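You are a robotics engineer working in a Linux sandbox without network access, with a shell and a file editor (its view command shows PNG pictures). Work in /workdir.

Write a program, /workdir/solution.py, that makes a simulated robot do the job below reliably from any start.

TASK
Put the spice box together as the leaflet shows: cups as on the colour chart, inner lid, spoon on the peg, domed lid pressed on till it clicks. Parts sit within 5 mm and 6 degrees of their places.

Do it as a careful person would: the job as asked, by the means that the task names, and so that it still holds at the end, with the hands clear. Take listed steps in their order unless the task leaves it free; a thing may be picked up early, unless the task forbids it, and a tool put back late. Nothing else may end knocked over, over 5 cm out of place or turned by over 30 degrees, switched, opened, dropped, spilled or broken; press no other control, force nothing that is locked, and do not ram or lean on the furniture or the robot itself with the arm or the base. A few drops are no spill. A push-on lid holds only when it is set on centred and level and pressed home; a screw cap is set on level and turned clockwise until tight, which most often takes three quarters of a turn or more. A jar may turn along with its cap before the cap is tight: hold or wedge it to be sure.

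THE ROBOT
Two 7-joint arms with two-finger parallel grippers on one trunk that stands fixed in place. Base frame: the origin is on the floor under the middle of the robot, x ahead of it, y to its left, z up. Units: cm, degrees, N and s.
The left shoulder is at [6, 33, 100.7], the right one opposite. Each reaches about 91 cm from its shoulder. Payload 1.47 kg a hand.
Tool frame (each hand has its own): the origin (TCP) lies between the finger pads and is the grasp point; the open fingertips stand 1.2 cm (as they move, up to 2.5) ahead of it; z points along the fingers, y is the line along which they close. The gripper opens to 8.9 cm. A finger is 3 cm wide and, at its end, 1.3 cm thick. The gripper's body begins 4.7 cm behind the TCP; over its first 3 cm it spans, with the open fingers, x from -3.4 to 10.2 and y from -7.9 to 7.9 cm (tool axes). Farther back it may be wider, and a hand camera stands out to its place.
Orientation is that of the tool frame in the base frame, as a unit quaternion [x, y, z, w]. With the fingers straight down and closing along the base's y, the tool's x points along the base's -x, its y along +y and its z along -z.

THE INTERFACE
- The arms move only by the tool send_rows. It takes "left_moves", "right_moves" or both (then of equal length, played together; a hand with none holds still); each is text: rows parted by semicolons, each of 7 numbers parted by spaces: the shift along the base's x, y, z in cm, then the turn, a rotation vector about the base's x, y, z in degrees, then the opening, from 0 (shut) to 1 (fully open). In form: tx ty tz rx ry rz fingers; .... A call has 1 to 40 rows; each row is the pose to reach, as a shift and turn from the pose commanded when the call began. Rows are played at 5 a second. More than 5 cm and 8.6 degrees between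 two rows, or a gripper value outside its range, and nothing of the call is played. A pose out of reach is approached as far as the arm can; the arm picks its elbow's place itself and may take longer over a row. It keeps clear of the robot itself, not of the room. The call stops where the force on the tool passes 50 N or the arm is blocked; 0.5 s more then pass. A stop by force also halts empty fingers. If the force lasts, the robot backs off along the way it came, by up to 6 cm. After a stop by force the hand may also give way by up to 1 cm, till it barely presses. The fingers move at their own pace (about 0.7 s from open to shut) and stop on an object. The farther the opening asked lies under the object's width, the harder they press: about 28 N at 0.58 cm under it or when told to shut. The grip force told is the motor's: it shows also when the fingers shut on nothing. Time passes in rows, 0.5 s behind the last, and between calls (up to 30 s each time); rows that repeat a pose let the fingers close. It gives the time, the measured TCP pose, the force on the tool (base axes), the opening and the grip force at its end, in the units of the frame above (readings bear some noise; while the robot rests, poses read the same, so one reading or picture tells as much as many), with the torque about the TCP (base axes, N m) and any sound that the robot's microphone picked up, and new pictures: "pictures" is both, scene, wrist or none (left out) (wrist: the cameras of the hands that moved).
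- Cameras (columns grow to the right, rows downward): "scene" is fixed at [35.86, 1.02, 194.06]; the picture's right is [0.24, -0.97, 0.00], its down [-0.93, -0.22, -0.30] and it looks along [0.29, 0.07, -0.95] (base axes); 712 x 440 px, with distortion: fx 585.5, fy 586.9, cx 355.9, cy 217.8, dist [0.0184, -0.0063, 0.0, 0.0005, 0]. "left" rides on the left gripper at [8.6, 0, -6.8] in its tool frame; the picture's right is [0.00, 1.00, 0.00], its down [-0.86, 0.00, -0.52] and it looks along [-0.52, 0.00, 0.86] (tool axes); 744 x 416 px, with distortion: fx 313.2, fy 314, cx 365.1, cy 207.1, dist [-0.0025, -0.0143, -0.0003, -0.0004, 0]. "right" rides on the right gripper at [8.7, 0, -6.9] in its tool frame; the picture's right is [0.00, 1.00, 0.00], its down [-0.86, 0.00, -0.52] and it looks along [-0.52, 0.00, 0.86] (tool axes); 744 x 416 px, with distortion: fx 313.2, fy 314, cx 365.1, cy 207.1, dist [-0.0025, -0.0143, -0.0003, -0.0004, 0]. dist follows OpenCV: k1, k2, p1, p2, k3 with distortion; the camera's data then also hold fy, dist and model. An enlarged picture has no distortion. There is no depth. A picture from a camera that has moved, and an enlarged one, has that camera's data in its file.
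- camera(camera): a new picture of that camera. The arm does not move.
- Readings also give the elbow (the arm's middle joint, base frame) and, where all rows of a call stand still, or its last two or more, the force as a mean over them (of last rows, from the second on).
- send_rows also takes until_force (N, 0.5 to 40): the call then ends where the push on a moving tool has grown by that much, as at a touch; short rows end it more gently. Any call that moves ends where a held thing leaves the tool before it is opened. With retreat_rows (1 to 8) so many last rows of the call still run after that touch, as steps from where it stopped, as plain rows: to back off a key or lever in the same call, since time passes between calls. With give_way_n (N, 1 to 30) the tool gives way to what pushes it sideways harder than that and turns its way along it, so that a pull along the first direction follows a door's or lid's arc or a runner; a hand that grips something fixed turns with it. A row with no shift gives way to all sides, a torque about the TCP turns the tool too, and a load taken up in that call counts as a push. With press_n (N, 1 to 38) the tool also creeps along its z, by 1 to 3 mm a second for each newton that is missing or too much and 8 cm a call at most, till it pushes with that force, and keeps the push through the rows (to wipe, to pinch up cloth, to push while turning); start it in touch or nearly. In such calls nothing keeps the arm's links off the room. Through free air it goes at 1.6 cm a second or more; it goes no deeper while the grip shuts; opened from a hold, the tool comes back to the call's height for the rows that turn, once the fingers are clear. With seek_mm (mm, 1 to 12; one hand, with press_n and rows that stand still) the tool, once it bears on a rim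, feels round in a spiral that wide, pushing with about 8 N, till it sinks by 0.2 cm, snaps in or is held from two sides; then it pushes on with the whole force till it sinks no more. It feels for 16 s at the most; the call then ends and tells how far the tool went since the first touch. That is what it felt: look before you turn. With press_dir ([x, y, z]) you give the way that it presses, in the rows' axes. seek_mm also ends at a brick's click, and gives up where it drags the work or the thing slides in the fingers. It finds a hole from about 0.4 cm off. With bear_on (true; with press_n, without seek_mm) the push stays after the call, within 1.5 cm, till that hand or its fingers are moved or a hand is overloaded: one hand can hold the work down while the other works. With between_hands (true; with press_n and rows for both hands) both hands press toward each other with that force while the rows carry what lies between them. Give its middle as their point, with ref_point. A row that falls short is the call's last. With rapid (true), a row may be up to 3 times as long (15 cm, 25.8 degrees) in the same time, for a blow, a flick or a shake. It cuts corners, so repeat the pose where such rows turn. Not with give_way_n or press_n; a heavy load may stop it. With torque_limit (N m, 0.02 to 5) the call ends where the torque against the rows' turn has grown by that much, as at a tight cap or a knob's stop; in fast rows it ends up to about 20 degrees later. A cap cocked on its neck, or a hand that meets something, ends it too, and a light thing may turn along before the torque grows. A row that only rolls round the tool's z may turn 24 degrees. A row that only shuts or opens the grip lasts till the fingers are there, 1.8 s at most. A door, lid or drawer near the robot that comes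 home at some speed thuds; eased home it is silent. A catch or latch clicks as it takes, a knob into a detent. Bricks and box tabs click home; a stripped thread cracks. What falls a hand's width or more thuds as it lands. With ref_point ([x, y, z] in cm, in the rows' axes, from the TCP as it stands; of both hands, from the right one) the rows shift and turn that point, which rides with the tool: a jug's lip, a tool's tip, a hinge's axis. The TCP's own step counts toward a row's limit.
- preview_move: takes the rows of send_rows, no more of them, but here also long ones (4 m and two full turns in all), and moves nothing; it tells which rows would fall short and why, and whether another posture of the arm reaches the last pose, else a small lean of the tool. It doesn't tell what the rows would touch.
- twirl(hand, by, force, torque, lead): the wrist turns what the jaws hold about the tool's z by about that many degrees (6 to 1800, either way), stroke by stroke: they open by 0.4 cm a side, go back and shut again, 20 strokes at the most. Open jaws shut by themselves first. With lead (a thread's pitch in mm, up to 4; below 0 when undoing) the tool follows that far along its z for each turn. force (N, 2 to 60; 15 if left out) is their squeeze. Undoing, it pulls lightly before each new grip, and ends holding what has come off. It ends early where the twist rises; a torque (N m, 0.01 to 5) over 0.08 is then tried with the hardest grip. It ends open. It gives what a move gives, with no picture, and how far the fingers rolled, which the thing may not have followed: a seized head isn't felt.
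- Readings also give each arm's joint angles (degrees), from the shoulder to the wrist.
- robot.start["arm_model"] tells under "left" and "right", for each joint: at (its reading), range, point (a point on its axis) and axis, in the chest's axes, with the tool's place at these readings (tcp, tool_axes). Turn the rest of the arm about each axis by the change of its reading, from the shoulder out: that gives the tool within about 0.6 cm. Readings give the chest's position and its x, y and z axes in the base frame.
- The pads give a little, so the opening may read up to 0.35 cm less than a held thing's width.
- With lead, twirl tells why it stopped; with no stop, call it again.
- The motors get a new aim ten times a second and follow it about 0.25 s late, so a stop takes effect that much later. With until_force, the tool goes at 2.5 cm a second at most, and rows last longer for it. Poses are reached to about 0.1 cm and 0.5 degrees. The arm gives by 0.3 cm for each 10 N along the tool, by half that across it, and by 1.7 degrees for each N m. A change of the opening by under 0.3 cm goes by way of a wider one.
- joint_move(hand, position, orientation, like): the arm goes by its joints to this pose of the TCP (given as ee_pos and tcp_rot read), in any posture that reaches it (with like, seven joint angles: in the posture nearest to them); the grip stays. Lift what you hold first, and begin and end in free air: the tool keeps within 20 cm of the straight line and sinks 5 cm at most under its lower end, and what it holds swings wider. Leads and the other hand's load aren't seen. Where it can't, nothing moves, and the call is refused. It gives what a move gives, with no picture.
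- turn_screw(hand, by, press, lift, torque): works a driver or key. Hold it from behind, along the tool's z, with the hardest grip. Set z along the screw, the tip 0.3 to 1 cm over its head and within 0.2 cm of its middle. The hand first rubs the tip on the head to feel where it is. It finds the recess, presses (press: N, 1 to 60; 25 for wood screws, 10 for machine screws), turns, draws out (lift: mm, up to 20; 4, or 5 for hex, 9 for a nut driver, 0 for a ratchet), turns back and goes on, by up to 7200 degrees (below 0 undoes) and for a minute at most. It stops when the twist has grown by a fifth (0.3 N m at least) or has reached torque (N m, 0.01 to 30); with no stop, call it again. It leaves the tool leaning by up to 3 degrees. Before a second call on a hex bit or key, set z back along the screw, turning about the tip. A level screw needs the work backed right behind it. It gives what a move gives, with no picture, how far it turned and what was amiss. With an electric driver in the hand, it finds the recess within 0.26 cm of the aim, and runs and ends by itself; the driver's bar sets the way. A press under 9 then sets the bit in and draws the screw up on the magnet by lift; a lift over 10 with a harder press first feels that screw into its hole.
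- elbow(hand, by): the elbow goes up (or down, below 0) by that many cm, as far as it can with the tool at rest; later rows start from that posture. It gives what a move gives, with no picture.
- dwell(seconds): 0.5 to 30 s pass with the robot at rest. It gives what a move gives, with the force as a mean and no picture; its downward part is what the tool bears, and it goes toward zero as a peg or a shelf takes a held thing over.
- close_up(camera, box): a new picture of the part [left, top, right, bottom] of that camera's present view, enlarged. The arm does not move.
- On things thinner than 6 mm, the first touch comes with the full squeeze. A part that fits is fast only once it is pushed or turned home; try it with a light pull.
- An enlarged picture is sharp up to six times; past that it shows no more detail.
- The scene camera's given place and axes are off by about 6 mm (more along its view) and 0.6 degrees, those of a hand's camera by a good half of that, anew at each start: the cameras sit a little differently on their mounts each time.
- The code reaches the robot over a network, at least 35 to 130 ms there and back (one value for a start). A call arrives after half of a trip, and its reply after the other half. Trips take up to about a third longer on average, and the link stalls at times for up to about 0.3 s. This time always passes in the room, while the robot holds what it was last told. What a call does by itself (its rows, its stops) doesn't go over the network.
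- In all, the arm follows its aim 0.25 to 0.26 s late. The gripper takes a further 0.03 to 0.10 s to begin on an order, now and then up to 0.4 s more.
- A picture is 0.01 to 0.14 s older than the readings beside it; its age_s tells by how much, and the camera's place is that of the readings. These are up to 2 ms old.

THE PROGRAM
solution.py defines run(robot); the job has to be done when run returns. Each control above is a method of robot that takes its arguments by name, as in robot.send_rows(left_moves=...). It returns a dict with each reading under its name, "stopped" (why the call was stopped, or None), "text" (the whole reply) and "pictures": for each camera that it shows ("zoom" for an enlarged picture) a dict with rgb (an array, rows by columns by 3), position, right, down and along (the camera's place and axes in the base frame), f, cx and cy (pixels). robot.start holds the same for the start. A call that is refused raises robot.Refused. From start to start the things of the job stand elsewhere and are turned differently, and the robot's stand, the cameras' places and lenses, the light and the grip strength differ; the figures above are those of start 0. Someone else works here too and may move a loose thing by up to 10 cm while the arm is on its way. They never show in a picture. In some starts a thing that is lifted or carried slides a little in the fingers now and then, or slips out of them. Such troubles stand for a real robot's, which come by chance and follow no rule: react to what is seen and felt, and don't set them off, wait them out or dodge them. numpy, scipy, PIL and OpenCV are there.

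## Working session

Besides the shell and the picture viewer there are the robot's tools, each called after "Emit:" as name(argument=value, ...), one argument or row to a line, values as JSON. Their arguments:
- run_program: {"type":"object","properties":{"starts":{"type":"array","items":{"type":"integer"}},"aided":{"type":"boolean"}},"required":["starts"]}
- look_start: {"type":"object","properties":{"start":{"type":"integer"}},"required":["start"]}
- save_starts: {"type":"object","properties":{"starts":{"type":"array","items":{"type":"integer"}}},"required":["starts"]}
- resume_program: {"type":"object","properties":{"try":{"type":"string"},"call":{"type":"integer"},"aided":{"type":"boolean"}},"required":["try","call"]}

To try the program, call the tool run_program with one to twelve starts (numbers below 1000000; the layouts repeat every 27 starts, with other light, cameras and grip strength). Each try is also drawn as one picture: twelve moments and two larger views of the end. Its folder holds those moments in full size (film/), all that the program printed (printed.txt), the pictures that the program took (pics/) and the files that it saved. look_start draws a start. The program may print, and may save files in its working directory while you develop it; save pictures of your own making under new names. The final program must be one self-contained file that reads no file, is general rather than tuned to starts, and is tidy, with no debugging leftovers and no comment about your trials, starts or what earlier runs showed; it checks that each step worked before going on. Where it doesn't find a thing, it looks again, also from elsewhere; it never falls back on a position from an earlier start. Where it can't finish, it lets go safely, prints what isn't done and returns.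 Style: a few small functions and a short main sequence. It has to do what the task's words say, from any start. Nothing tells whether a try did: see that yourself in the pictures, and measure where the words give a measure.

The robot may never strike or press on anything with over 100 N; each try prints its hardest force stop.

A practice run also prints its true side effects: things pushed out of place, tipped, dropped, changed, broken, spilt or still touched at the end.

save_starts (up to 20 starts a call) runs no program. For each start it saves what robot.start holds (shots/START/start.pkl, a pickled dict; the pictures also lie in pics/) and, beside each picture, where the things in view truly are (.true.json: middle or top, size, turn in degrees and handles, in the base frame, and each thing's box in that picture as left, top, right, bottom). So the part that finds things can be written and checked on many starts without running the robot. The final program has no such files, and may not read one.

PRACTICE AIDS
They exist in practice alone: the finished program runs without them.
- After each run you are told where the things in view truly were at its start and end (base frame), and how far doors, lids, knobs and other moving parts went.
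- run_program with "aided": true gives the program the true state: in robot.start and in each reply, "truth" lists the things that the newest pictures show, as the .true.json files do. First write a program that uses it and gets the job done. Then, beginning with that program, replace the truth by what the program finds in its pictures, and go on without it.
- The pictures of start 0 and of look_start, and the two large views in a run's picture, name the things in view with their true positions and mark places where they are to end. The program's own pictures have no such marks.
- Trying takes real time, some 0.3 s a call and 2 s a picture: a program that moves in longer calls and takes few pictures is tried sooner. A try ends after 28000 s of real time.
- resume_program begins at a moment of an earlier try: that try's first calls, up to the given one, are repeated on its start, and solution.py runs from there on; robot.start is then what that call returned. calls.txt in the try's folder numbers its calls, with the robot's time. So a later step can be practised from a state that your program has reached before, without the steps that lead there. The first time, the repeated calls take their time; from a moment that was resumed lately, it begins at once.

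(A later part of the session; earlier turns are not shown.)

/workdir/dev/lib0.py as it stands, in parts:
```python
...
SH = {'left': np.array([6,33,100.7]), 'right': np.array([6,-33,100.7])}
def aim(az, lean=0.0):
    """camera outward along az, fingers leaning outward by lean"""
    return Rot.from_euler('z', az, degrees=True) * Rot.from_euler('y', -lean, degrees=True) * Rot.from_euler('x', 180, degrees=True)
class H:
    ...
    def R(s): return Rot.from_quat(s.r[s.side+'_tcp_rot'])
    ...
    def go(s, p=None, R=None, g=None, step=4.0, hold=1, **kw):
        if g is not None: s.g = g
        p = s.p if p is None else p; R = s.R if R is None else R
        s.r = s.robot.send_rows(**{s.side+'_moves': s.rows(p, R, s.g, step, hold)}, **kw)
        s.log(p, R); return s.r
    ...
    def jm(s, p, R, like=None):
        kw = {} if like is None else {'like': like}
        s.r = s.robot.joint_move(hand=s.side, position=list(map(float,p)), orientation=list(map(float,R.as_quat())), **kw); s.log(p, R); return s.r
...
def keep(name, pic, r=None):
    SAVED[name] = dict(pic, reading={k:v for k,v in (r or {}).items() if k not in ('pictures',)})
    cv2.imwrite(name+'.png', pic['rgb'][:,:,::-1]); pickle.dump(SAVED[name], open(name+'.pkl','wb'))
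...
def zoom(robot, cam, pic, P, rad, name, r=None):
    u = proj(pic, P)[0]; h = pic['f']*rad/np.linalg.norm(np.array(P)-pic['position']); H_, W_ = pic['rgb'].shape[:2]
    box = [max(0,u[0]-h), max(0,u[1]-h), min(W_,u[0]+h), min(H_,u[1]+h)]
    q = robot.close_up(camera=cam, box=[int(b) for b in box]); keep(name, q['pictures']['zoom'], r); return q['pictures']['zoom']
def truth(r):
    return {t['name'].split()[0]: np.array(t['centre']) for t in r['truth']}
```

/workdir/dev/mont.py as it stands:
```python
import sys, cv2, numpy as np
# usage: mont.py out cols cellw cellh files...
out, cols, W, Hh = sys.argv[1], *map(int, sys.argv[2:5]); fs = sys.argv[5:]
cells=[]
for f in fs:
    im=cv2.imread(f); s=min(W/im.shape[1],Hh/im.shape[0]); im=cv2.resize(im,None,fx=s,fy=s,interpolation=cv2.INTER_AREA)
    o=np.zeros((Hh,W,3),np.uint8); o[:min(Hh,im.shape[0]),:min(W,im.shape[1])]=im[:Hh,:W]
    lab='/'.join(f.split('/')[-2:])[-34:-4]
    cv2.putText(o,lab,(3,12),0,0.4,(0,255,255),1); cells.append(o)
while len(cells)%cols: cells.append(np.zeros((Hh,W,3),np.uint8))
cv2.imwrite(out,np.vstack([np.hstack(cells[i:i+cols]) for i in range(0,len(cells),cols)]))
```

```bash
cd /workdir; cat > dev/e6.py <<'EOF'
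def tr(r, k):
    for t in r.get('truth', []):
        if t['name'].split()[0]==k: return t
def run(robot):
    L = H(robot,'left'); L.log = lambda *a: None
    L.jm([58,33,96], aim(0,10), like=[0,3,0,117,0,50,0])
    k='black'; P = truth(robot.start)[k]; sc = robot.start['pictures']['scene']
    for lean, d, g, drop in [(3,0.9,0,1),(3,1.8,0,0),(10,0.9,0,1),(10,1.8,0,0),(20,0.9,0,1),(20,1.3,0,1.4),(20,1.8,0,0),(30,0.9,0,1),(30,1.3,0,0),(30,1.8,0,0),(45,0.9,0,1),(45,1.4,0,0),(20,0.7,0,0.8),(20,0.9,0.03,1)]:
        az = L.az(P); Rr = aim(az,lean); u = np.array([np.cos(np.radians(az)),np.sin(np.radians(az)),0]); v = np.cross([0,0,1],u); th=np.radians(lean)
        near, far = d*np.tan(th), min(d/np.tan(th), 3*np.cos(th)); half=(near+far)/2; w = 2.6-np.sqrt(2.5**2-half**2)
        def tcp(P): return np.array([P[0],P[1],77.4-d]) + u*(near-half) + v*(2.6-w/2) - Rr.apply([-1.5,0,2.5])
        p = tcp(P)
        L.go(p+[0,0,5], Rr, g=0.2, hold=2); r = L.go(p+[0,0,d+0.6], pictures='wrist'); P = np.array(tr(r,k)['centre']); p = tcp(P)
        r = L.go(p, step=0.5, until_force=4); st = r['stopped']
        for i in range(3):
            if np.abs(L.p-p).max()>0.05 and not st: L.go(p, hold=0)
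        r = L.go(g=g, hold=2); f = r['left_contact_force']; p1 = L.p
        L.go(p+[0,0,5], step=2); L.go(p+[-8,0,5]); r = L.go(p+[0,0,5], pictures='wrist'); t = tr(r,k); dd = np.array(t['centre'])-(L.p-p1)-P
        keep('g_%d_%d_%d'%(lean,d*10,g*100), r['pictures']['left'], r)
        if d in (0.9,1.8) and lean in (20,45): zoom(robot,'scene',sc,P+[0,0,6],6,'s_%d_%d'%(lean,d*10))
        print(lean, d, g, 'w', r['left_gripper_width'], 'exp %.2f'%w, r['left_finger_force'], 'F', f, 'shift along %.2f side %.2f up %.2f'%(dd@u, dd@v, dd[2]), 'tilt', t['tilt'], 'h %.1f'%(t['foot_top_z'][1]-t['foot_top_z'][0]), (st or '')[:30])
        L.go(p+[0,0,0.1+drop], step=1); off = L.p-p; r0=L.go(g=0.17, hold=2); r = L.go(p+[0,0,5], pictures='wrist'); t = tr(r,k); print('  after', np.round(np.array(t['centre'])-P-off*[1,1,0],2), t['tilt'], r0.get('sound')); P = np.array(t['centre'])
EOF
cat dev/lib0.py dev/e6.py > solution.py
```

```text
(no output)
```

Emit:
run_program(
  starts=[24],
  aided=true,
)

```text
start 24: the program ran to its end; ended at 216 s after 173 calls; force stops 0; side effects: none; picture: runs/009_start24/film.png
truly, at the start (base frame, cm): round spice box middle [66.5, 7.2, 76.6], turned -89.0 degrees; yellow spice cup middle [67.5, 21.5, 75.7], turned -115.0 degrees; red spice cup middle [68.3, 30.3, 75.7], turned -100.0 degrees; white spice cup middle [57.9, 29.1, 75.7], turned -79.0 degrees; green spice cup middle [53.6, 15.0, 75.7], turned -83.0 degrees; pink spice cup middle [78.8, 39.8, 75.7], turned -58.0 degrees; blue spice cup middle [59.3, 40.6, 75.7], turned -117.0 degrees; black spice cup middle [76.9, 23.5, 75.7], turned -63.0 degrees; brass inner lid middle [78.9, -14.4, 75.1], turned -97.0 degrees; spice spoon middle [61.1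, -8.3, 74.5], turned -123.0 degrees; domed lid middle [59.7, -26.8, 76.6], turned -91.0 degrees
truly, at the end (base frame, cm): round spice box middle [66.5, 7.2, 76.6], turned -89.0 degrees; yellow spice cup middle [67.5, 21.5, 75.7], turned -115.0 degrees; red spice cup middle [68.3, 30.3, 75.7], turned -100.0 degrees; white spice cup middle [57.9, 29.1, 75.7], turned -79.0 degrees; green spice cup middle [53.6, 15.0, 75.7], turned -83.0 degrees; pink spice cup middle [78.8, 39.8, 75.7], turned -58.0 degrees; blue spice cup middle [59.3, 40.6, 75.7], turned -117.0 degrees; black spice cup middle [75.0, 27.4, 75.7], turned -81.0 degrees; brass inner lid middle [78.9, -14.4, 75.1], turned -97.0 degrees; spice spoon middle [61.1, -8.3, 74.5], turned -123.0 degrees; domed lid middle [59.7, -26.8, 76.6], turned -91.0 degrees; leaflet middle [100.7, 4.9, 87.3], turned -91.0 degrees; chased brass beaker middle [107.8, 58.2, 79.0], turned -90.0 degrees
3 0.9 0 w 0.84 exp 0.62 28.2 F [0.1, 0.8, 0.1] shift along 0.05 side 0.20 up 0.03 tilt 0 h 3.4 
  after [0.14 0.98 0.  ] 0 None
3 1.8 0 w 0.85 exp 0.63 27.6 F [-0.9, -0.1, 0.1] shift along 0.02 side 0.10 up 0.04 tilt 1 h 3.5 
  after [-0.03  0.12  0.  ] 0 None
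10 0.9 0 w 0.86 exp 0.64 28.3 F [0.4, 0.3, -0.6] shift along 0.02 side 0.16 up 0.04 tilt 1 h 3.5 
  after [0.25 0.38 0.  ] 0 None
10 1.8 0 w 0.94 exp 0.71 27.8 F [0.5, -0.3, -0.5] shift along 0.05 side 0.10 up 0.06 tilt 1 h 3.6 
  after [-0.02  0.11  0.  ] 0 None
20 0.9 0 w 0.5 exp 0.53 26.5 F [0.5, 0.4, 2.8] shift along -0.53 side 0.10 up 0.16 tilt 5 h 3.9 
  after [-1.16  0.53  0.  ] 0 None
20 1.3 0 w 0.98 exp 0.72 28.1 F [-0.1, -0.1, -0.7] shift along -0.02 side -0.01 up 0.08 tilt 3 h 3.7 
  after [0.95 0.29 0.  ] 0 None
20 1.8 0 w 1.01 exp 0.80 27.9 F [0.0, 0.5, -0.9] shift along 0.03 side 0.17 up 0.11 tilt 1 h 3.5 
  after [0.07 0.22 0.  ] 0 None
30 0.9 0 w 0.44 exp 0.33 25.8 F [0.1, -0.1, -0.3] shift along -0.15 side 0.05 up 0.04 tilt 2 h 3.6 
  after [0.13 0.12 0.  ] 0 None
30 1.3 0 w 0.6 exp 0.60 27.1 F [-0.7, 1.2, 1.5] shift along -0.16 side -0.05 up 0.14 tilt 3 h 3.8 
  after [-0.27 -0.09  0.  ] 0 None
30 1.8 0 w 1.04 exp 0.88 28.6 F [-0.3, 0.5, 0.6] shift along -0.07 side -0.06 up 0.06 tilt 3 h 3.7 
  after [0.09 0.12 0.  ] 0 None
45 0.9 0 w 0.39 exp 0.27 25.5 F [0.4, 0.4, -0.4] shift along -0.08 side 0.00 up -0.04 tilt 3 h 3.8 
  after [-0.14 -0.25  0.  ] 0 None
45 1.4 0 w 0.67 exp 0.53 27.6 F [-0.6, 0.3, 0.1] shift along -0.08 side 0.01 up 0.01 tilt 2 h 3.7 
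  after [-0.01  0.02  0.  ] 0 None
20 0.7 0 w 0.44 exp 0.35 25.6 F [-0.1, -0.1, 1.0] shift along -0.39 side 0.08 up 0.07 tilt 2 h 3.6 
  after [-0.47  0.61  0.  ] 0 None
20 0.9 0.03 w 0.49 exp 0.53 9.9 F [0.8, 0.6, 1.2] shift along -0.61 side 0.12 up -0.11 tilt 5 h 4.0 
  after [-0.91  0.39  0.  ] 0 None
```

```bash
cd /workdir; cd runs/009*; cat printed.txt | paste - - | cut -c1-400; python3 ../../dev/mont.py ../../pics/a.png 3 496 278 g_3_9_0.png g_20_9_0.png g_45_9_0.png s_20_9.png s_20_18.png s_45_9.png
```

```text
3 0.9 0 w 0.84 exp 0.62 28.2 F [0.1, 0.8, 0.1] shift along 0.05 side 0.20 up 0.03 tilt 0 h 3.4 	  after [0.14 0.98 0.  ] 0 None
3 1.8 0 w 0.85 exp 0.63 27.6 F [-0.9, -0.1, 0.1] shift along 0.02 side 0.10 up 0.04 tilt 1 h 3.5 	  after [-0.03  0.12  0.  ] 0 None
10 0.9 0 w 0.86 exp 0.64 28.3 F [0.4, 0.3, -0.6] shift along 0.02 side 0.16 up 0.04 tilt 1 h 3.5 	  after [0.25 0.38 0.  ] 0 None
10 1.8 0 w 0.94 exp 0.71 27.8 F [0.5, -0.3, -0.5] shift along 0.05 side 0.10 up 0.06 tilt 1 h 3.6 	  after [-0.02  0.11  0.  ] 0 None
20 0.9 0 w 0.5 exp 0.53 26.5 F [0.5, 0.4, 2.8] shift along -0.53 side 0.10 up 0.16 tilt 5 h 3.9 	  after [-1.16  0.53  0.  ] 0 None
20 1.3 0 w 0.98 exp 0.72 28.1 F [-0.1, -0.1, -0.7] shift along -0.02 side -0.01 up 0.08 tilt 3 h 3.7 	  after [0.95 0.29 0.  ] 0 None
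20 1.8 0 w 1.01 exp 0.80 27.9 F [0.0, 0.5, -0.9] shift along 0.03 side 0.17 up 0.11 tilt 1 h 3.5 	  after [0.07 0.22 0.  ] 0 None
30 0.9 0 w 0.44 exp 0.33 25.8 F [0.1, -0.1, -0.3] shift along -0.15 side 0.05 up 0.04 tilt 2 h 3.6 	  after [0.13 0.12 0.  ] 0 None
30 1.3 0 w 0.6 exp 0.60 27.1 F [-0.7, 1.2, 1.5] shift along -0.16 side -0.05 up 0.14 tilt 3 h 3.8 	  after [-0.27 -0.09  0.  ] 0 None
30 1.8 0 w 1.04 exp 0.88 28.6 F [-0.3, 0.5, 0.6] shift along -0.07 side -0.06 up 0.06 tilt 3 h 3.7 	  after [0.09 0.12 0.  ] 0 None
45 0.9 0 w 0.39 exp 0.27 25.5 F [0.4, 0.4, -0.4] shift along -0.08 side 0.00 up -0.04 tilt 3 h 3.8 	  after [-0.14 -0.25  0.  ] 0 None
45 1.4 0 w 0.67 exp 0.53 27.6 F [-0.6, 0.3, 0.1] shift along -0.08 side 0.01 up 0.01 tilt 2 h 3.7 	  after [-0.01  0.02  0.  ] 0 None
20 0.7 0 w 0.44 exp 0.35 25.6 F [-0.1, -0.1, 1.0] shift along -0.39 side 0.08 up 0.07 tilt 2 h 3.6 	  after [-0.47  0.61  0.  ] 0 None
20 0.9 0.03 w 0.49 exp 0.53 9.9 F [0.8, 0.6, 1.2] shift along -0.61 side 0.12 up -0.11 tilt 5 h 4.0 	  after [-0.91  0.39  0.  ] 0 None
```

View /workdir/pics/a.png

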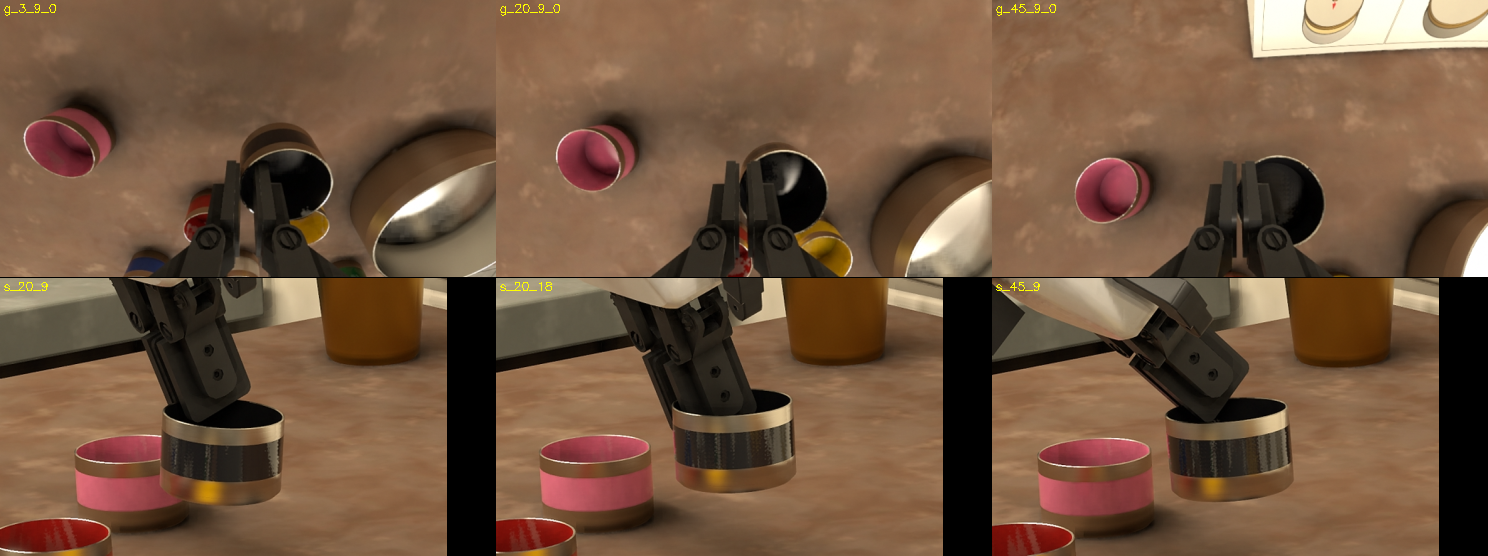

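```bash
cd /workdir; cat > dev/e7.py <<'EOF'
def tr(r, k):
    for t in r.get('truth', []):
        if t['name'].split()[0]==k: return t
def unit(a): return np.array([np.cos(np.radians(a)), np.sin(np.radians(a)), 0.0])
UP = np.array([0,0,1.0])
def stretch(h, p, R):
    z = R.apply([0,0,1]); w = p-24.7*z-SH[h.side]; al = w@z
    return np.hypot(np.sqrt(w@w-al*al)-7.6, al)
def settle(h, p, R=None):
    for i in range(5):
        if np.abs(h.p-p)[:2].max()<0.04 and abs(h.p[2]-p[2])<0.1: break
        h.go(p, R, hold=0)
N=[0]
def see(h, k, rad, P=None, tag=''):
    q = h.robot.camera(camera=h.side); t = tr(q,k); N[0]+=1; rd = dict(h.r, truth=q['truth'])
    keep('%02d_%s_%s'%(N[0],tag,k), q['pictures'][h.side], rd)
    if t is None: print('not seen', k); return P, None
    c = np.array(t['centre'])
    if rad:
        try: zoom(h.robot, h.side, q['pictures'][h.side], c, rad, '%02dz_%s_%s'%(N[0],tag,k), rd)
        except Exception as e: print(e)
    print('   see', tag, k, t['centre'], 'tilt', t['tilt'], 'yaw', t['yaw'], t['foot_top_z'])
    return c, t
def pinch(az, lean, side, d):
    """TCP relative to the rim's centre"""
    th = np.radians(max(lean,0.1)); near, far = d*np.tan(th), min(d/np.tan(th), 3*np.cos(th)); half=(near+far)/2; w = 2.8-np.sqrt(2.5**2-half**2)
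    return -d*UP+unit(az)*(near-half)+unit(az+90*side)*(2.6-w/2)-aim(az,lean).apply([-1.5,0,2.5])
SLOT = dict(green=120, white=60, red=0, black=-60, blue=-120, pink=180, yellow=None)
def run(robot):
    T = truth(robot.start); L, R = H(robot,'left'), H(robot,'right')
    L.log = R.log = lambda *a: None
    L.jm([58,33,96], aim(0,10), like=[0,3,0,117,0,50,0]); R.jm([58,-33,96], aim(0,10), like=[0,3,0,117,0,50,0])
    L.go([66,22,104], aim(-10,31)); q = robot.camera(camera='left'); T.update(truth(q)); keep('sl', q['pictures']['left'], dict(L.r, truth=q['truth']))
    B = T['round']
    for k, phi in SLOT.items():
        P = T[k]; az = L.az(P); L.go(P+10*UP-4*unit(az), aim(az,25), g=0.22); P,_ = see(L,k,4,P,'hover')
        rim = P*[1,1,0]+77.4*UP; goal = B*[1,1,0]+77.6*UP+(0 if phi is None else 5.4*unit(phi)); d = 1.0 if phi is None else 1.8
        if phi is None: turns = [L.az(goal)+90]
        else: turns = [phi+180+x for x in ((0,) if k=='pink' else range(-60 if k=='green' else 0,61,10))]
        opts = []
        for lean in range(0,49,3):
            for a in turns:
                for side in (1,-1):
                    a2 = (a-90*side+180)%360-180
                    if abs(a2-L.az(goal))<100 and stretch(L, goal+pinch(a2,lean,side,d)+6*UP, aim(a2,lean))<63.8 and max(stretch(L, rim+pinch(az,lean,side,d)+e*UP, aim(az,lean)) for e in (0,6))<63.8: opts.append((lean,abs(a2-L.az(goal)),a2,side))
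        lean,_,a2,side = min(opts); print(k, 'lean', lean, 'az', az, a2, side)
        p = rim+pinch(az,lean,side,d); L.go(p+3*UP, aim(az,lean)); settle(L,p+3*UP); r = L.go(p, step=0.5, until_force=4); settle(L,p); r = L.go(g=0, hold=2); print('   grip', r['left_gripper_width'])
        L.go(p+6.3*UP, step=2)
        p = goal+pinch(a2,lean,side,d); Rr = aim(a2,lean); L.go(p+6.1*UP, Rr); c,t = see(L,k,4,None,'held'); B,_ = see(L,'round',9,B,'heldbox')
        goal = B*[1,1,0]+77.6*UP+(0 if phi is None else 5.4*unit(phi))
        p = goal+L.p-(c+1.7*UP); slack = np.zeros(3) if k in ('pink','yellow') else 0.3*unit(phi+210)
        settle(L,p+slack+4*UP,Rr); r = L.go(p+slack+(d+0.15 if phi is None else 0.25)*UP, Rr, step=0.4, until_force=3); print('   down', np.round(L.p-p,2), r['stopped'] and r['stopped'][:40], r['left_contact_force'])
        if phi is not None:
            settle(L,p+0.25*UP,Rr); r = L.go(p-0.3*UP, Rr, step=0.15, until_force=2); print('   floor', np.round(L.p-p,2), bool(r['stopped']), r['left_contact_force'])
        L.go(g=0.2, hold=2); L.go(L.p+5*UP, step=2); az = L.az(B); L.go(B+14*UP-4*unit(az), aim(az,28))
        c,t = see(L,k,0,None,'placed'); B,_ = see(L,'round',9,B,'placedbox'); print('   off', np.round(c-B,2), np.round(goal-B,2))
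    L.go([58,33,96], aim(0,10))
    R.go([66,-18,104], aim(12,31)); q = robot.camera(camera='right'); T.update(truth(q)); keep('sr', q['pictures']['right'], dict(R.r, truth=q['truth']))
    del R.log
    def leanfor(*ps): return next(l for l in range(0,50,3) if all(stretch(R,p,aim(R.az(p) if a is None else a,l))<63.8 for p,a in ps))
    def low(lean): return 2.5*np.cos(np.radians(lean))+1.5*np.sin(np.radians(lean))
    # inner lid
    P = T['brass']; az = R.az(P); R.go(P+12*UP-4*unit(az), aim(az,28), g=0.35); P,_ = see(R,'brass',9,P,'hover')
    lean = leanfor((P*[1,1,0]+83*UP,None),(B*[1,1,0]+83*UP,None)); off = lambda a: (0.5+low(lean))*UP-unit(a)*2.0*np.sin(np.radians(lean))*0.5
    p = P*[1,1,0]+74*UP+off(az); R.go(p+3*UP, aim(az,lean)); R.go(p, step=0.5, until_force=4); settle(R,p); R.go(g=0, hold=2); R.go(p+6.5*UP, step=2)
    a2 = R.az(B); p = B*[1,1,0]+77.6*UP+off(a2); R.go(p+2.9*UP, aim(a2,lean)); c,t = see(R,'brass',9,None,'held'); p[:2] += (B-c)[:2]; settle(R,p+2.5*UP)
    R.go(p-0.5*UP, step=0.3, until_force=4); R.go(g=0.35, hold=2); R.go(R.p+5*UP); R.go(B+12*UP-4*unit(a2), aim(a2,28)); G,t = see(R,'brass',9,None,'placed'); see(R,'brass',2,None,'peg'); peg = t['foot_top_z'][1]
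    # spoon
    P = T['spice']; az = R.az(P); R.go(P+10*UP-4*unit(az), aim(az,25), g=0.45); P,t = see(R,'spice',5,P,'hover'); yaw = t['yaw']; ring = P-2.7*unit(yaw)
    a2 = 75; lean = leanfor((G*[1,1,0]+84*UP,a2)); az = yaw+180-15
    off = lambda a: (0.15+low(lean))*UP-unit(a)*1.5*np.sin(np.radians(lean))*0.5
    p = ring*[1,1,0]+74*UP+off(az); R.go(p+3*UP, aim(az,lean)); R.go(p, step=0.5, until_force=4); settle(R,p); R.go(g=0, hold=2); R.go(p+6.8*UP, step=2)
    p = G*[1,1,0]+peg*UP+off(a2); R.go(p+0.8*UP, aim(a2,lean)); c,t = see(R,'spice',5,None,'held'); p[:2] += (G-c+2.7*unit(t['yaw']))[:2]; settle(R,p+0.4*UP); see(R,'brass',2,None,'aligned')
    R.go(p-2.3*UP, step=0.15, until_force=3); R.go(g=0.42, hold=2); R.go(R.p+5*UP); az = R.az(B); R.go(B+12*UP-4*unit(az), aim(az,28)); see(R,'spice',6,None,'placed')
    # dome
    P = T['domed']; az = R.az(P); R.go(P+14*UP-4*unit(az), aim(az,22), g=0.55); P,_ = see(R,'domed',10,P,'hover')
    lean = leanfor((B*[1,1,0]+87*UP,None)); off = lambda a: (3.5+low(lean))*UP-unit(a)*2.0*np.sin(np.radians(lean))*0.5
    p = P*[1,1,0]+74*UP+off(az); R.go(p+3*UP, aim(az,lean)); R.go(p, step=0.5, until_force=4); settle(R,p); R.go(g=0, hold=2); R.go(p+6.8*UP, step=2)
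    a2 = R.az(B); p = B*[1,1,0]+79.2*UP+off(a2); R.go(p+1.6*UP, aim(a2,lean)); c,t = see(R,'domed',10,None,'held'); p[:2] += (B-c)[:2]; settle(R,p+0.6*UP)
    R.go(p-2*UP, step=0.2, until_force=4); see(R,'domed',0,None,'touch')
    for i in range(8):
        r = R.go(R.p-0.1*UP*(i+1), hold=2); print(r['text'].split('right_elbow')[1][30:300].replace('\n',' | '))
        if r.get('sound') or r['right_contact_force'][2]>35: break
    print([k for k in r]); see(R,'domed',0,None,'pressed')
    r = R.go(R.p+1*UP, step=0.2, hold=3); see(R,'round',0,None,'pulled'); R.go(R.p-1*UP, step=0.2, until_force=6)
    R.go(g=0.55, hold=2); R.go(R.p+5*UP); R.go(B+18*UP-4*unit(a2), aim(a2,28)); see(R,'domed',10,None,'placed'); R.go([58,-33,96], aim(0,10))
EOF
cat dev/lib0.py dev/e7.py > solution.py
```

```text
(no output)
```

Emit:
run_program(
  starts=[24],
  aided=true,
)

```text
start 24: the program crashed; ended at 66 s after 71 calls; force stops 0; side effects: none; picture: runs/010_start24/film.png
truly, at the start (base frame, cm): round spice box middle [66.5, 7.2, 76.6], turned -89.0 degrees; yellow spice cup middle [67.5, 21.5, 75.7], turned -115.0 degrees; red spice cup middle [68.3, 30.3, 75.7], turned -100.0 degrees; white spice cup middle [57.9, 29.1, 75.7], turned -79.0 degrees; green spice cup middle [53.6, 15.0, 75.7], turned -83.0 degrees; pink spice cup middle [78.8, 39.8, 75.7], turned -58.0 degrees; blue spice cup middle [59.3, 40.6, 75.7], turned -117.0 degrees; black spice cup middle [76.9, 23.5, 75.7], turned -63.0 degrees; brass inner lid middle [78.9, -14.4, 75.1], turned -97.0 degrees; spice spoon middle [61.1, -8.3, 74.5], turned -123.0 degrees; domed lid middle [59.7, -26.8, 76.6], turned -91.0 degrees
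truly, at the end (base frame, cm): round spice box middle [66.5, 7.2, 76.6], turned -89.0 degrees; yellow spice cup middle [67.5, 21.5, 75.7], turned -115.0 degrees; red spice cup middle [68.3, 30.3, 75.7], turned -100.0 degrees; white spice cup middle [59.6, 25.3, 75.7], turned -78.0 degrees; green spice cup middle [63.9, 11.9, 76.1], turned -86.0 degrees; pink spice cup middle [78.8, 39.8, 75.7], turned -58.0 degrees; blue spice cup middle [59.3, 40.6, 75.7], turned -117.0 degrees; black spice cup middle [76.9, 23.5, 75.7], turned -63.0 degrees; brass inner lid middle [78.9, -14.4, 75.1], turned -97.0 degrees; spice spoon middle [61.1, -8.3, 74.5], turned -123.0 degrees; domed lid middle [59.7, -26.8, 76.6], turned -91.0 degrees; leaflet middle [100.7, 4.9, 87.3], turned -91.0 degrees; colour chart middle [90.7, -40.9, 82.9], turned -77.0 degrees
   see hover green [53.6, 15.0, 75.7] tilt 0 yaw -83.0 [74.0, 77.4]
green lean 0 az -20.714174844348715 -20 -1
   grip 0.86
   see held green [63.5, 11.7, 82.0] tilt 0 yaw -85.0 [80.3, 83.8]
   see heldbox round [66.5, 7.2, 76.6] tilt 0 yaw -89.0 [74.0, 79.2]
   down [0.18 0.15 0.25] None [1.5, -0.3, -0.3]
   floor [ 0.01 -0.04  0.19] True [0.3, 0.3, -0.8]
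   see placed green [63.9, 11.9, 76.1] tilt 0 yaw -86.0 [74.4, 77.8]
   see placedbox round [66.5, 7.2, 76.6] tilt 0 yaw -89.0 [74.0, 79.2]
   off [-2.6  4.7 -0.5] [-2.7   4.68  1.  ]
   see hover white [57.9, 29.1, 75.7] tilt 0 yaw -79.0 [74.0, 77.4]
white lean 0 az -4.297386663941694 -20 -1
   grip 0.86
   see held white [59.6, 25.3, 75.7] tilt 0 yaw -78.0 [74.0, 77.4]
   see heldbox round [66.5, 7.2, 76.6] tilt 0 yaw -89.0 [74.0, 79.2]
   down [-5.3   7.43  1.62] None [-0.5, 0.6, 0.5]
Traceback (most recent call last):
  File "solution.py", line 105, in run
    settle(L,p+0.25*UP,Rr); r = L.go(p-0.3*UP, Rr, step=0.15, until_force=2); print('   floor', np.round(L.p-p,2), bool(r['stopped']), r['left_contact_force'])
                                ~~~~^^^^^^^^^^^^^^^^^^^^^^^^^^^^^^^^^^^^^^^^
  File "solution.py", line 23, in go
    s.r = s.robot.send_rows(**{s.side+'_moves': s.rows(p, R, s.g, step, hold)}, **kw)
          ~~~~~~~~~~~~~~~~~^^^^^^^^^^^^^^^^^^^^^^^^^^^^^^^^^^^^^^^^^^^^^^^^^^^^^^^^^^
Refused: the rows must be a list of 1 to 40 entries
```

```bash
cd /workdir; cd runs/010*; sed 's/ q \[[^]]*\]//' printed.txt | grep -v 'box round\|hover' | cut -c1-150 
```

```text
green lean 0 az -20.714174844348715 -20 -1
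   grip 0.86
   see held green [63.5, 11.7, 82.0] tilt 0 yaw -85.0 [80.3, 83.8]
   down [0.18 0.15 0.25] None [1.5, -0.3, -0.3]
   floor [ 0.01 -0.04  0.19] True [0.3, 0.3, -0.8]
   see placed green [63.9, 11.9, 76.1] tilt 0 yaw -86.0 [74.4, 77.8]
   off [-2.6  4.7 -0.5] [-2.7   4.68  1.  ]
white lean 0 az -4.297386663941694 -20 -1
   grip 0.86
   see held white [59.6, 25.3, 75.7] tilt 0 yaw -78.0 [74.0, 77.4]
   down [-5.3   7.43  1.62] None [-0.5, 0.6, 0.5]
Traceback (most recent call last):
  File "solution.py", line 105, in run
    settle(L,p+0.25*UP,Rr); r = L.go(p-0.3*UP, Rr, step=0.15, until_force=2); print('   floor', np.round(L.p-p,2), bool(r['stopped']), r['left_contact
                                ~~~~^^^^^^^^^^^^^^^^^^^^^^^^^^^^^^^^^^^^^^^^
  File "solution.py", line 23, in go
    s.r = s.robot.send_rows(**{s.side+'_moves': s.rows(p, R, s.g, step, hold)}, **kw)
          ~~~~~~~~~~~~~~~~~^^^^^^^^^^^^^^^^^^^^^^^^^^^^^^^^^^^^^^^^^^^^^^^^^^^^^^^^^^
Refused: the rows must be a list of 1 to 40 entries
```

```bash
cd /workdir/runs/010*; tail -32 calls.txt | cut -c1-220 | head -22; python3 - <<'EOF'
import pickle,glob
for f in sorted(glob.glob('0[2378]_*.pkl')):
    r=pickle.load(open(f,'rb'))['reading']; print(f, r['time'], r['left_ee_pos'], r['left_gripper_width'], r['left_finger_force'], r['stopped'], r.get('sound'))
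EOF
python3 ../../dev/mont.py ../../pics/a.png 3 496 278 01_*.png 02_*.png 03z*.png 05z*.png 06_*.png 07_*.png
```

```text
39 41.2 s send_rows
40 41.3 s camera
41 41.4 s close_up
42 43.0 s send_rows
43 43.8 s send_rows
44 44.5 s send_rows
45 45.2 s send_rows
46 46.0 s send_rows
47 46.8 s send_rows
48 48.9 s send_rows
49 49.7 s send_rows
50 50.4 s send_rows
51 51.2 s send_rows
52 51.9 s send_rows
53 53.3 s send_rows
54 54.8 s send_rows
55 56.8 s send_rows
56 56.8 s camera
57 56.9 s close_up
58 57.0 s camera
59 57.1 s close_up
60 58.5 s send_rows
02_held_green.pkl 27.2 [62.81, 9.7, 84.38] 0.86 28.2 None None
03_heldbox_round.pkl 27.2 [62.81, 9.7, 84.38] 0.86 28.2 None None
07_held_white.pkl 56.8 [67.63, 10.77, 84.27] 0.0 22.8 stopped in row 7 (left hand): the held thing left the tool; the commanded pose is now the measured one None
08_heldbox_round.pkl 56.8 [67.63, 10.77, 84.27] 0.0 22.8 stopped in row 7 (left hand): the held thing left the tool; the commanded pose is now the measured one None
```

View /workdir/pics/a.png

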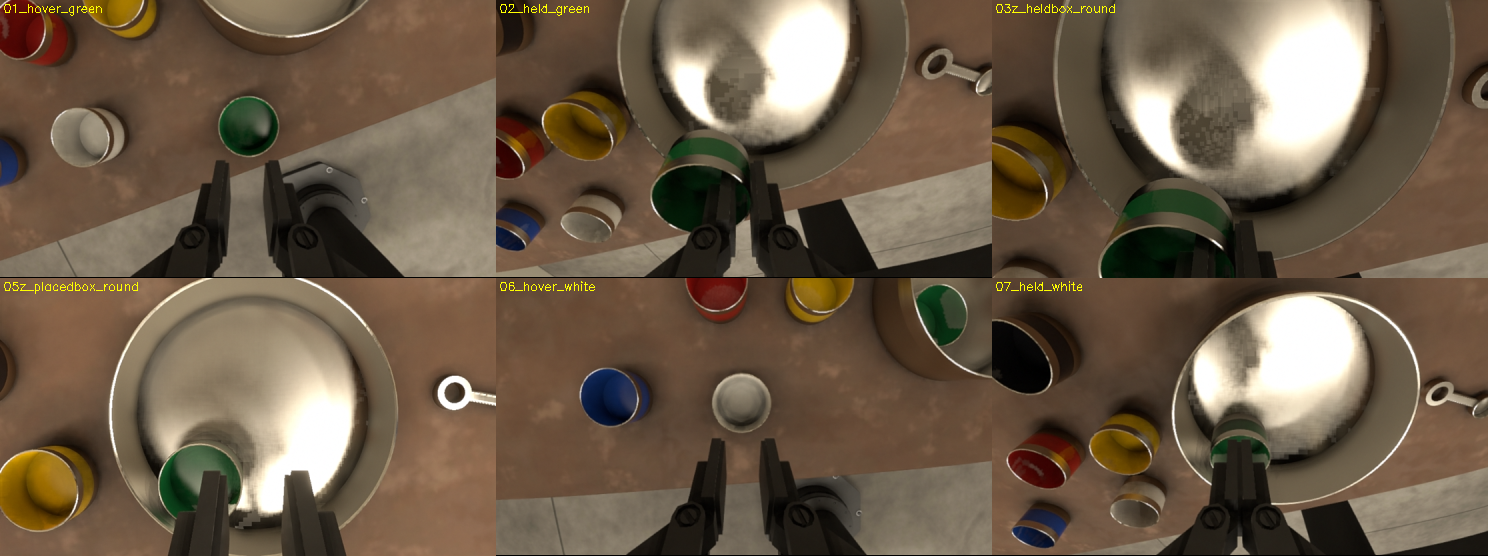

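```bash
cd /workdir; python3 - <<'EOF'
s=open('dev/e7.py').read()
s=s.replace("    for k, phi in SLOT.items():\n","    todo = list(SLOT.items())\n    while todo:\n        k, phi = todo[0]\n")
s=s.replace("B,_ = see(L,'round',9,B,'heldbox')\n","B,_ = see(L,'round',9,B,'heldbox')\n        if L.r['left_gripper_width']<0.15:\n            print('LOST', L.r['stopped']); L.go([66,22,104], aim(-10,31), g=1); T.update(truth(robot.camera(camera='left'))); continue\n        todo.pop(0)\n")
s=s.replace('77.6','77.8').replace("L.go(p+6.1*UP","L.go(p+5.8*UP").replace("L.go(B+14*UP-4*unit(az), aim(az,28))","L.go(B+14*UP-5*unit(az), aim(az,28), g=1)")
s=s.replace("R.go(B+12*UP-4*unit(a2), aim(a2,28))","R.go(B+12*UP-4*unit(a2), aim(a2,28), g=1)").replace("R.go(B+12*UP-4*unit(az), aim(az,28))","R.go(B+12*UP-4*unit(az), aim(az,28), g=1)")
open('dev/e7.py','w').write(s)
EOF
cat dev/lib0.py dev/e7.py > solution.py
```

```text
(no output)
```

Emit:
run_program(
  starts=[24],
  aided=true,
)

```text
start 24: the program did not end by itself; ended at 14446 s after 14077 calls; force stops 663, the hardest at 99 N; side effects: spice base on the floor; picture: runs/011_start24/film.png
truly, at the start (base frame, cm): round spice box middle [66.5, 7.2, 76.6], turned -89.0 degrees; yellow spice cup middle [67.5, 21.5, 75.7], turned -115.0 degrees; red spice cup middle [68.3, 30.3, 75.7], turned -100.0 degrees; white spice cup middle [57.9, 29.1, 75.7], turned -79.0 degrees; green spice cup middle [53.6, 15.0, 75.7], turned -83.0 degrees; pink spice cup middle [78.8, 39.8, 75.7], turned -58.0 degrees; blue spice cup middle [59.3, 40.6, 75.7], turned -117.0 degrees; black spice cup middle [76.9, 23.5, 75.7], turned -63.0 degrees; brass inner lid middle [78.9, -14.4, 75.1], turned -97.0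 degrees; spice spoon middle [61.1, -8.3, 74.5], turned -123.0 degrees; domed lid middle [59.7, -26.8, 76.6], turned -91.0 degrees
truly, at the end (base frame, cm): round spice box middle [69.0, 73.2, 2.9], turned 40.0 degrees; yellow spice cup middle [60.9, 45.2, 75.7], turned 3.0 degrees; red spice cup middle [60.8, 54.0, 75.7], turned -32.0 degrees; white spice cup middle [57.9, 29.1, 75.7], turned -79.0 degrees; pink spice cup middle [84.3, 47.3, 75.7], turned -111.0 degrees; blue spice cup middle [56.8, 42.0, 75.7], turned -95.0 degrees; black spice cup middle [83.0, 31.1, 75.7], turned -141.0 degrees; brass inner lid middle [78.9, -14.4, 75.1], turned -97.0 degrees; spice spoon middle [61.1, -8.3, 74.5], turned -123.0 degrees; domed lid middle [59.7, -26.8, 76.6], turned -91.0 degrees; colour chart middle [90.7, -40.9, 82.9], turned -77.0 degrees
ee heldbox round [69.0, 73.2, 2.9] tilt 180 yaw 40.0 [0.3, 5.5]
LOST None
   see hover green [67.7, 73.1, 2.5] tilt 90 yaw 88.0 [-1.1, 6.2]
green lean 9 az 33.020603396994666 30 -1
   grip 0.0
   see held green [67.7, 73.1, 2.5] tilt 90 yaw 88.0 [-1.1, 6.2]
   see heldbox round [69.0, 73.2, 2.9] tilt 180 yaw 40.0 [0.3, 5.5]
LOST None
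   see hover green [67.7, 73.1, 2.5] tilt 90 yaw 88.0 [-1.1, 6.2]
green lean 9 az 33.020603396994666 30 -1
   grip 0.0
   see held green [67.7, 73.1, 2.5] tilt 90 yaw 88.0 [-1.1, 6.2]
   see heldbox round [69.0, 73.2, 2.9] tilt 180 yaw 40.0 [0.3, 5.5]
LOST None
   see hover green [67.7, 73.1, 2.5] tilt 90 yaw 88.0 [-1.1, 6.2]
green lean 9 az 33.020603396994666 30 -1
   grip 0.0
   see held green [67.7, 73.1, 2.5] tilt 90 yaw 88.0 [-1.1, 6.2]
   see heldbox round [69.0, 73.2, 2.9] tilt 180 yaw 40.0 [0.3, 5.5]
LOST None
   see hover green [67.7, 73.1, 2.5] tilt 90 yaw 88.0 [-1.1, 6.2]
green lean 9 az 33.020603396994666 30 -1
   grip 0.0
   see held green [67.7, 73.1, 2.5] tilt 90 yaw 88.0 [-1.1, 6.2]
   see heldbox round [69.0, 73.2, 2.9] tilt 180 yaw 40.0 [0.3, 5.5]
LOST None
   see hover green [67.7, 73.1, 2.5] tilt 90 yaw 88.0 [-1.1, 6.2]
green lean 9 az 33.020603396994666 30 -1
   grip 0.0
   see held green [67.7, 73.1, 2.5] tilt 90 yaw 88.0 [-1.1, 6.2]
   see heldbox round [69.0, 73.2, 2.9] tilt 180 yaw 40.0 [0.3, 5.5]
LOST None
   see hover green [67.7, 73.1, 2.5] tilt 90 yaw 88.0 [-1.1, 6.2]
green lean 9 az 33.020603396994666 30 -1
   grip 0.0
   see held green [67.7, 73.1, 2.5] tilt 90 yaw 88.0 [-1.1, 6.2]
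   see heldbox round [69.0, 73.2, 2.9] tilt 180 yaw 40.0 [0.3, 5.5]
LOST None
   see hover green [67.7, 73.1, 2.5] tilt 90 yaw 88.0 [-1.1, 6.2]
green lean 9 az 33.020603396994666 30 -1
   grip 0.0
   see held green [67.7, 73.1, 2.5] tilt 90 yaw 88.0 [-1.1, 6.2]
   see heldbox round [69.0, 73.2, 2.9] tilt 180 yaw 40.0 [0.3, 5.5]
LOST None
   see hover green [67.7, 73.1, 2.5] tilt 90 yaw 88.0 [-1.1, 6.2]
green lean 9 az 33.020603396994666 30 -1
   grip 0.04
   see held green [67.7, 73.1, 2.5] tilt 90 yaw 88.0 [-1.1, 6.2]
   see heldbox round [69.0, 73.2, 2.9] tilt 180 yaw 40.0 [0.3, 5.5]
LOST None
   see hover green [67.7, 73.1, 2.5] tilt 90 yaw 88.0 [-1.1, 6.2]
green lean 9 az 33.020603396994666 30 -1
   grip 0.02
   see held green [67.7, 73.1, 2.5] tilt 90 yaw 88.0 [-1.1, 6.2]
   see heldbox round [69.0, 73.2, 2.9] tilt 180 yaw 40.0 [0.3, 5.5]
LOST None
   see hover green [67.7, 73.1, 2.5] tilt 90 yaw 88.0 [-1.1, 6.2]
```

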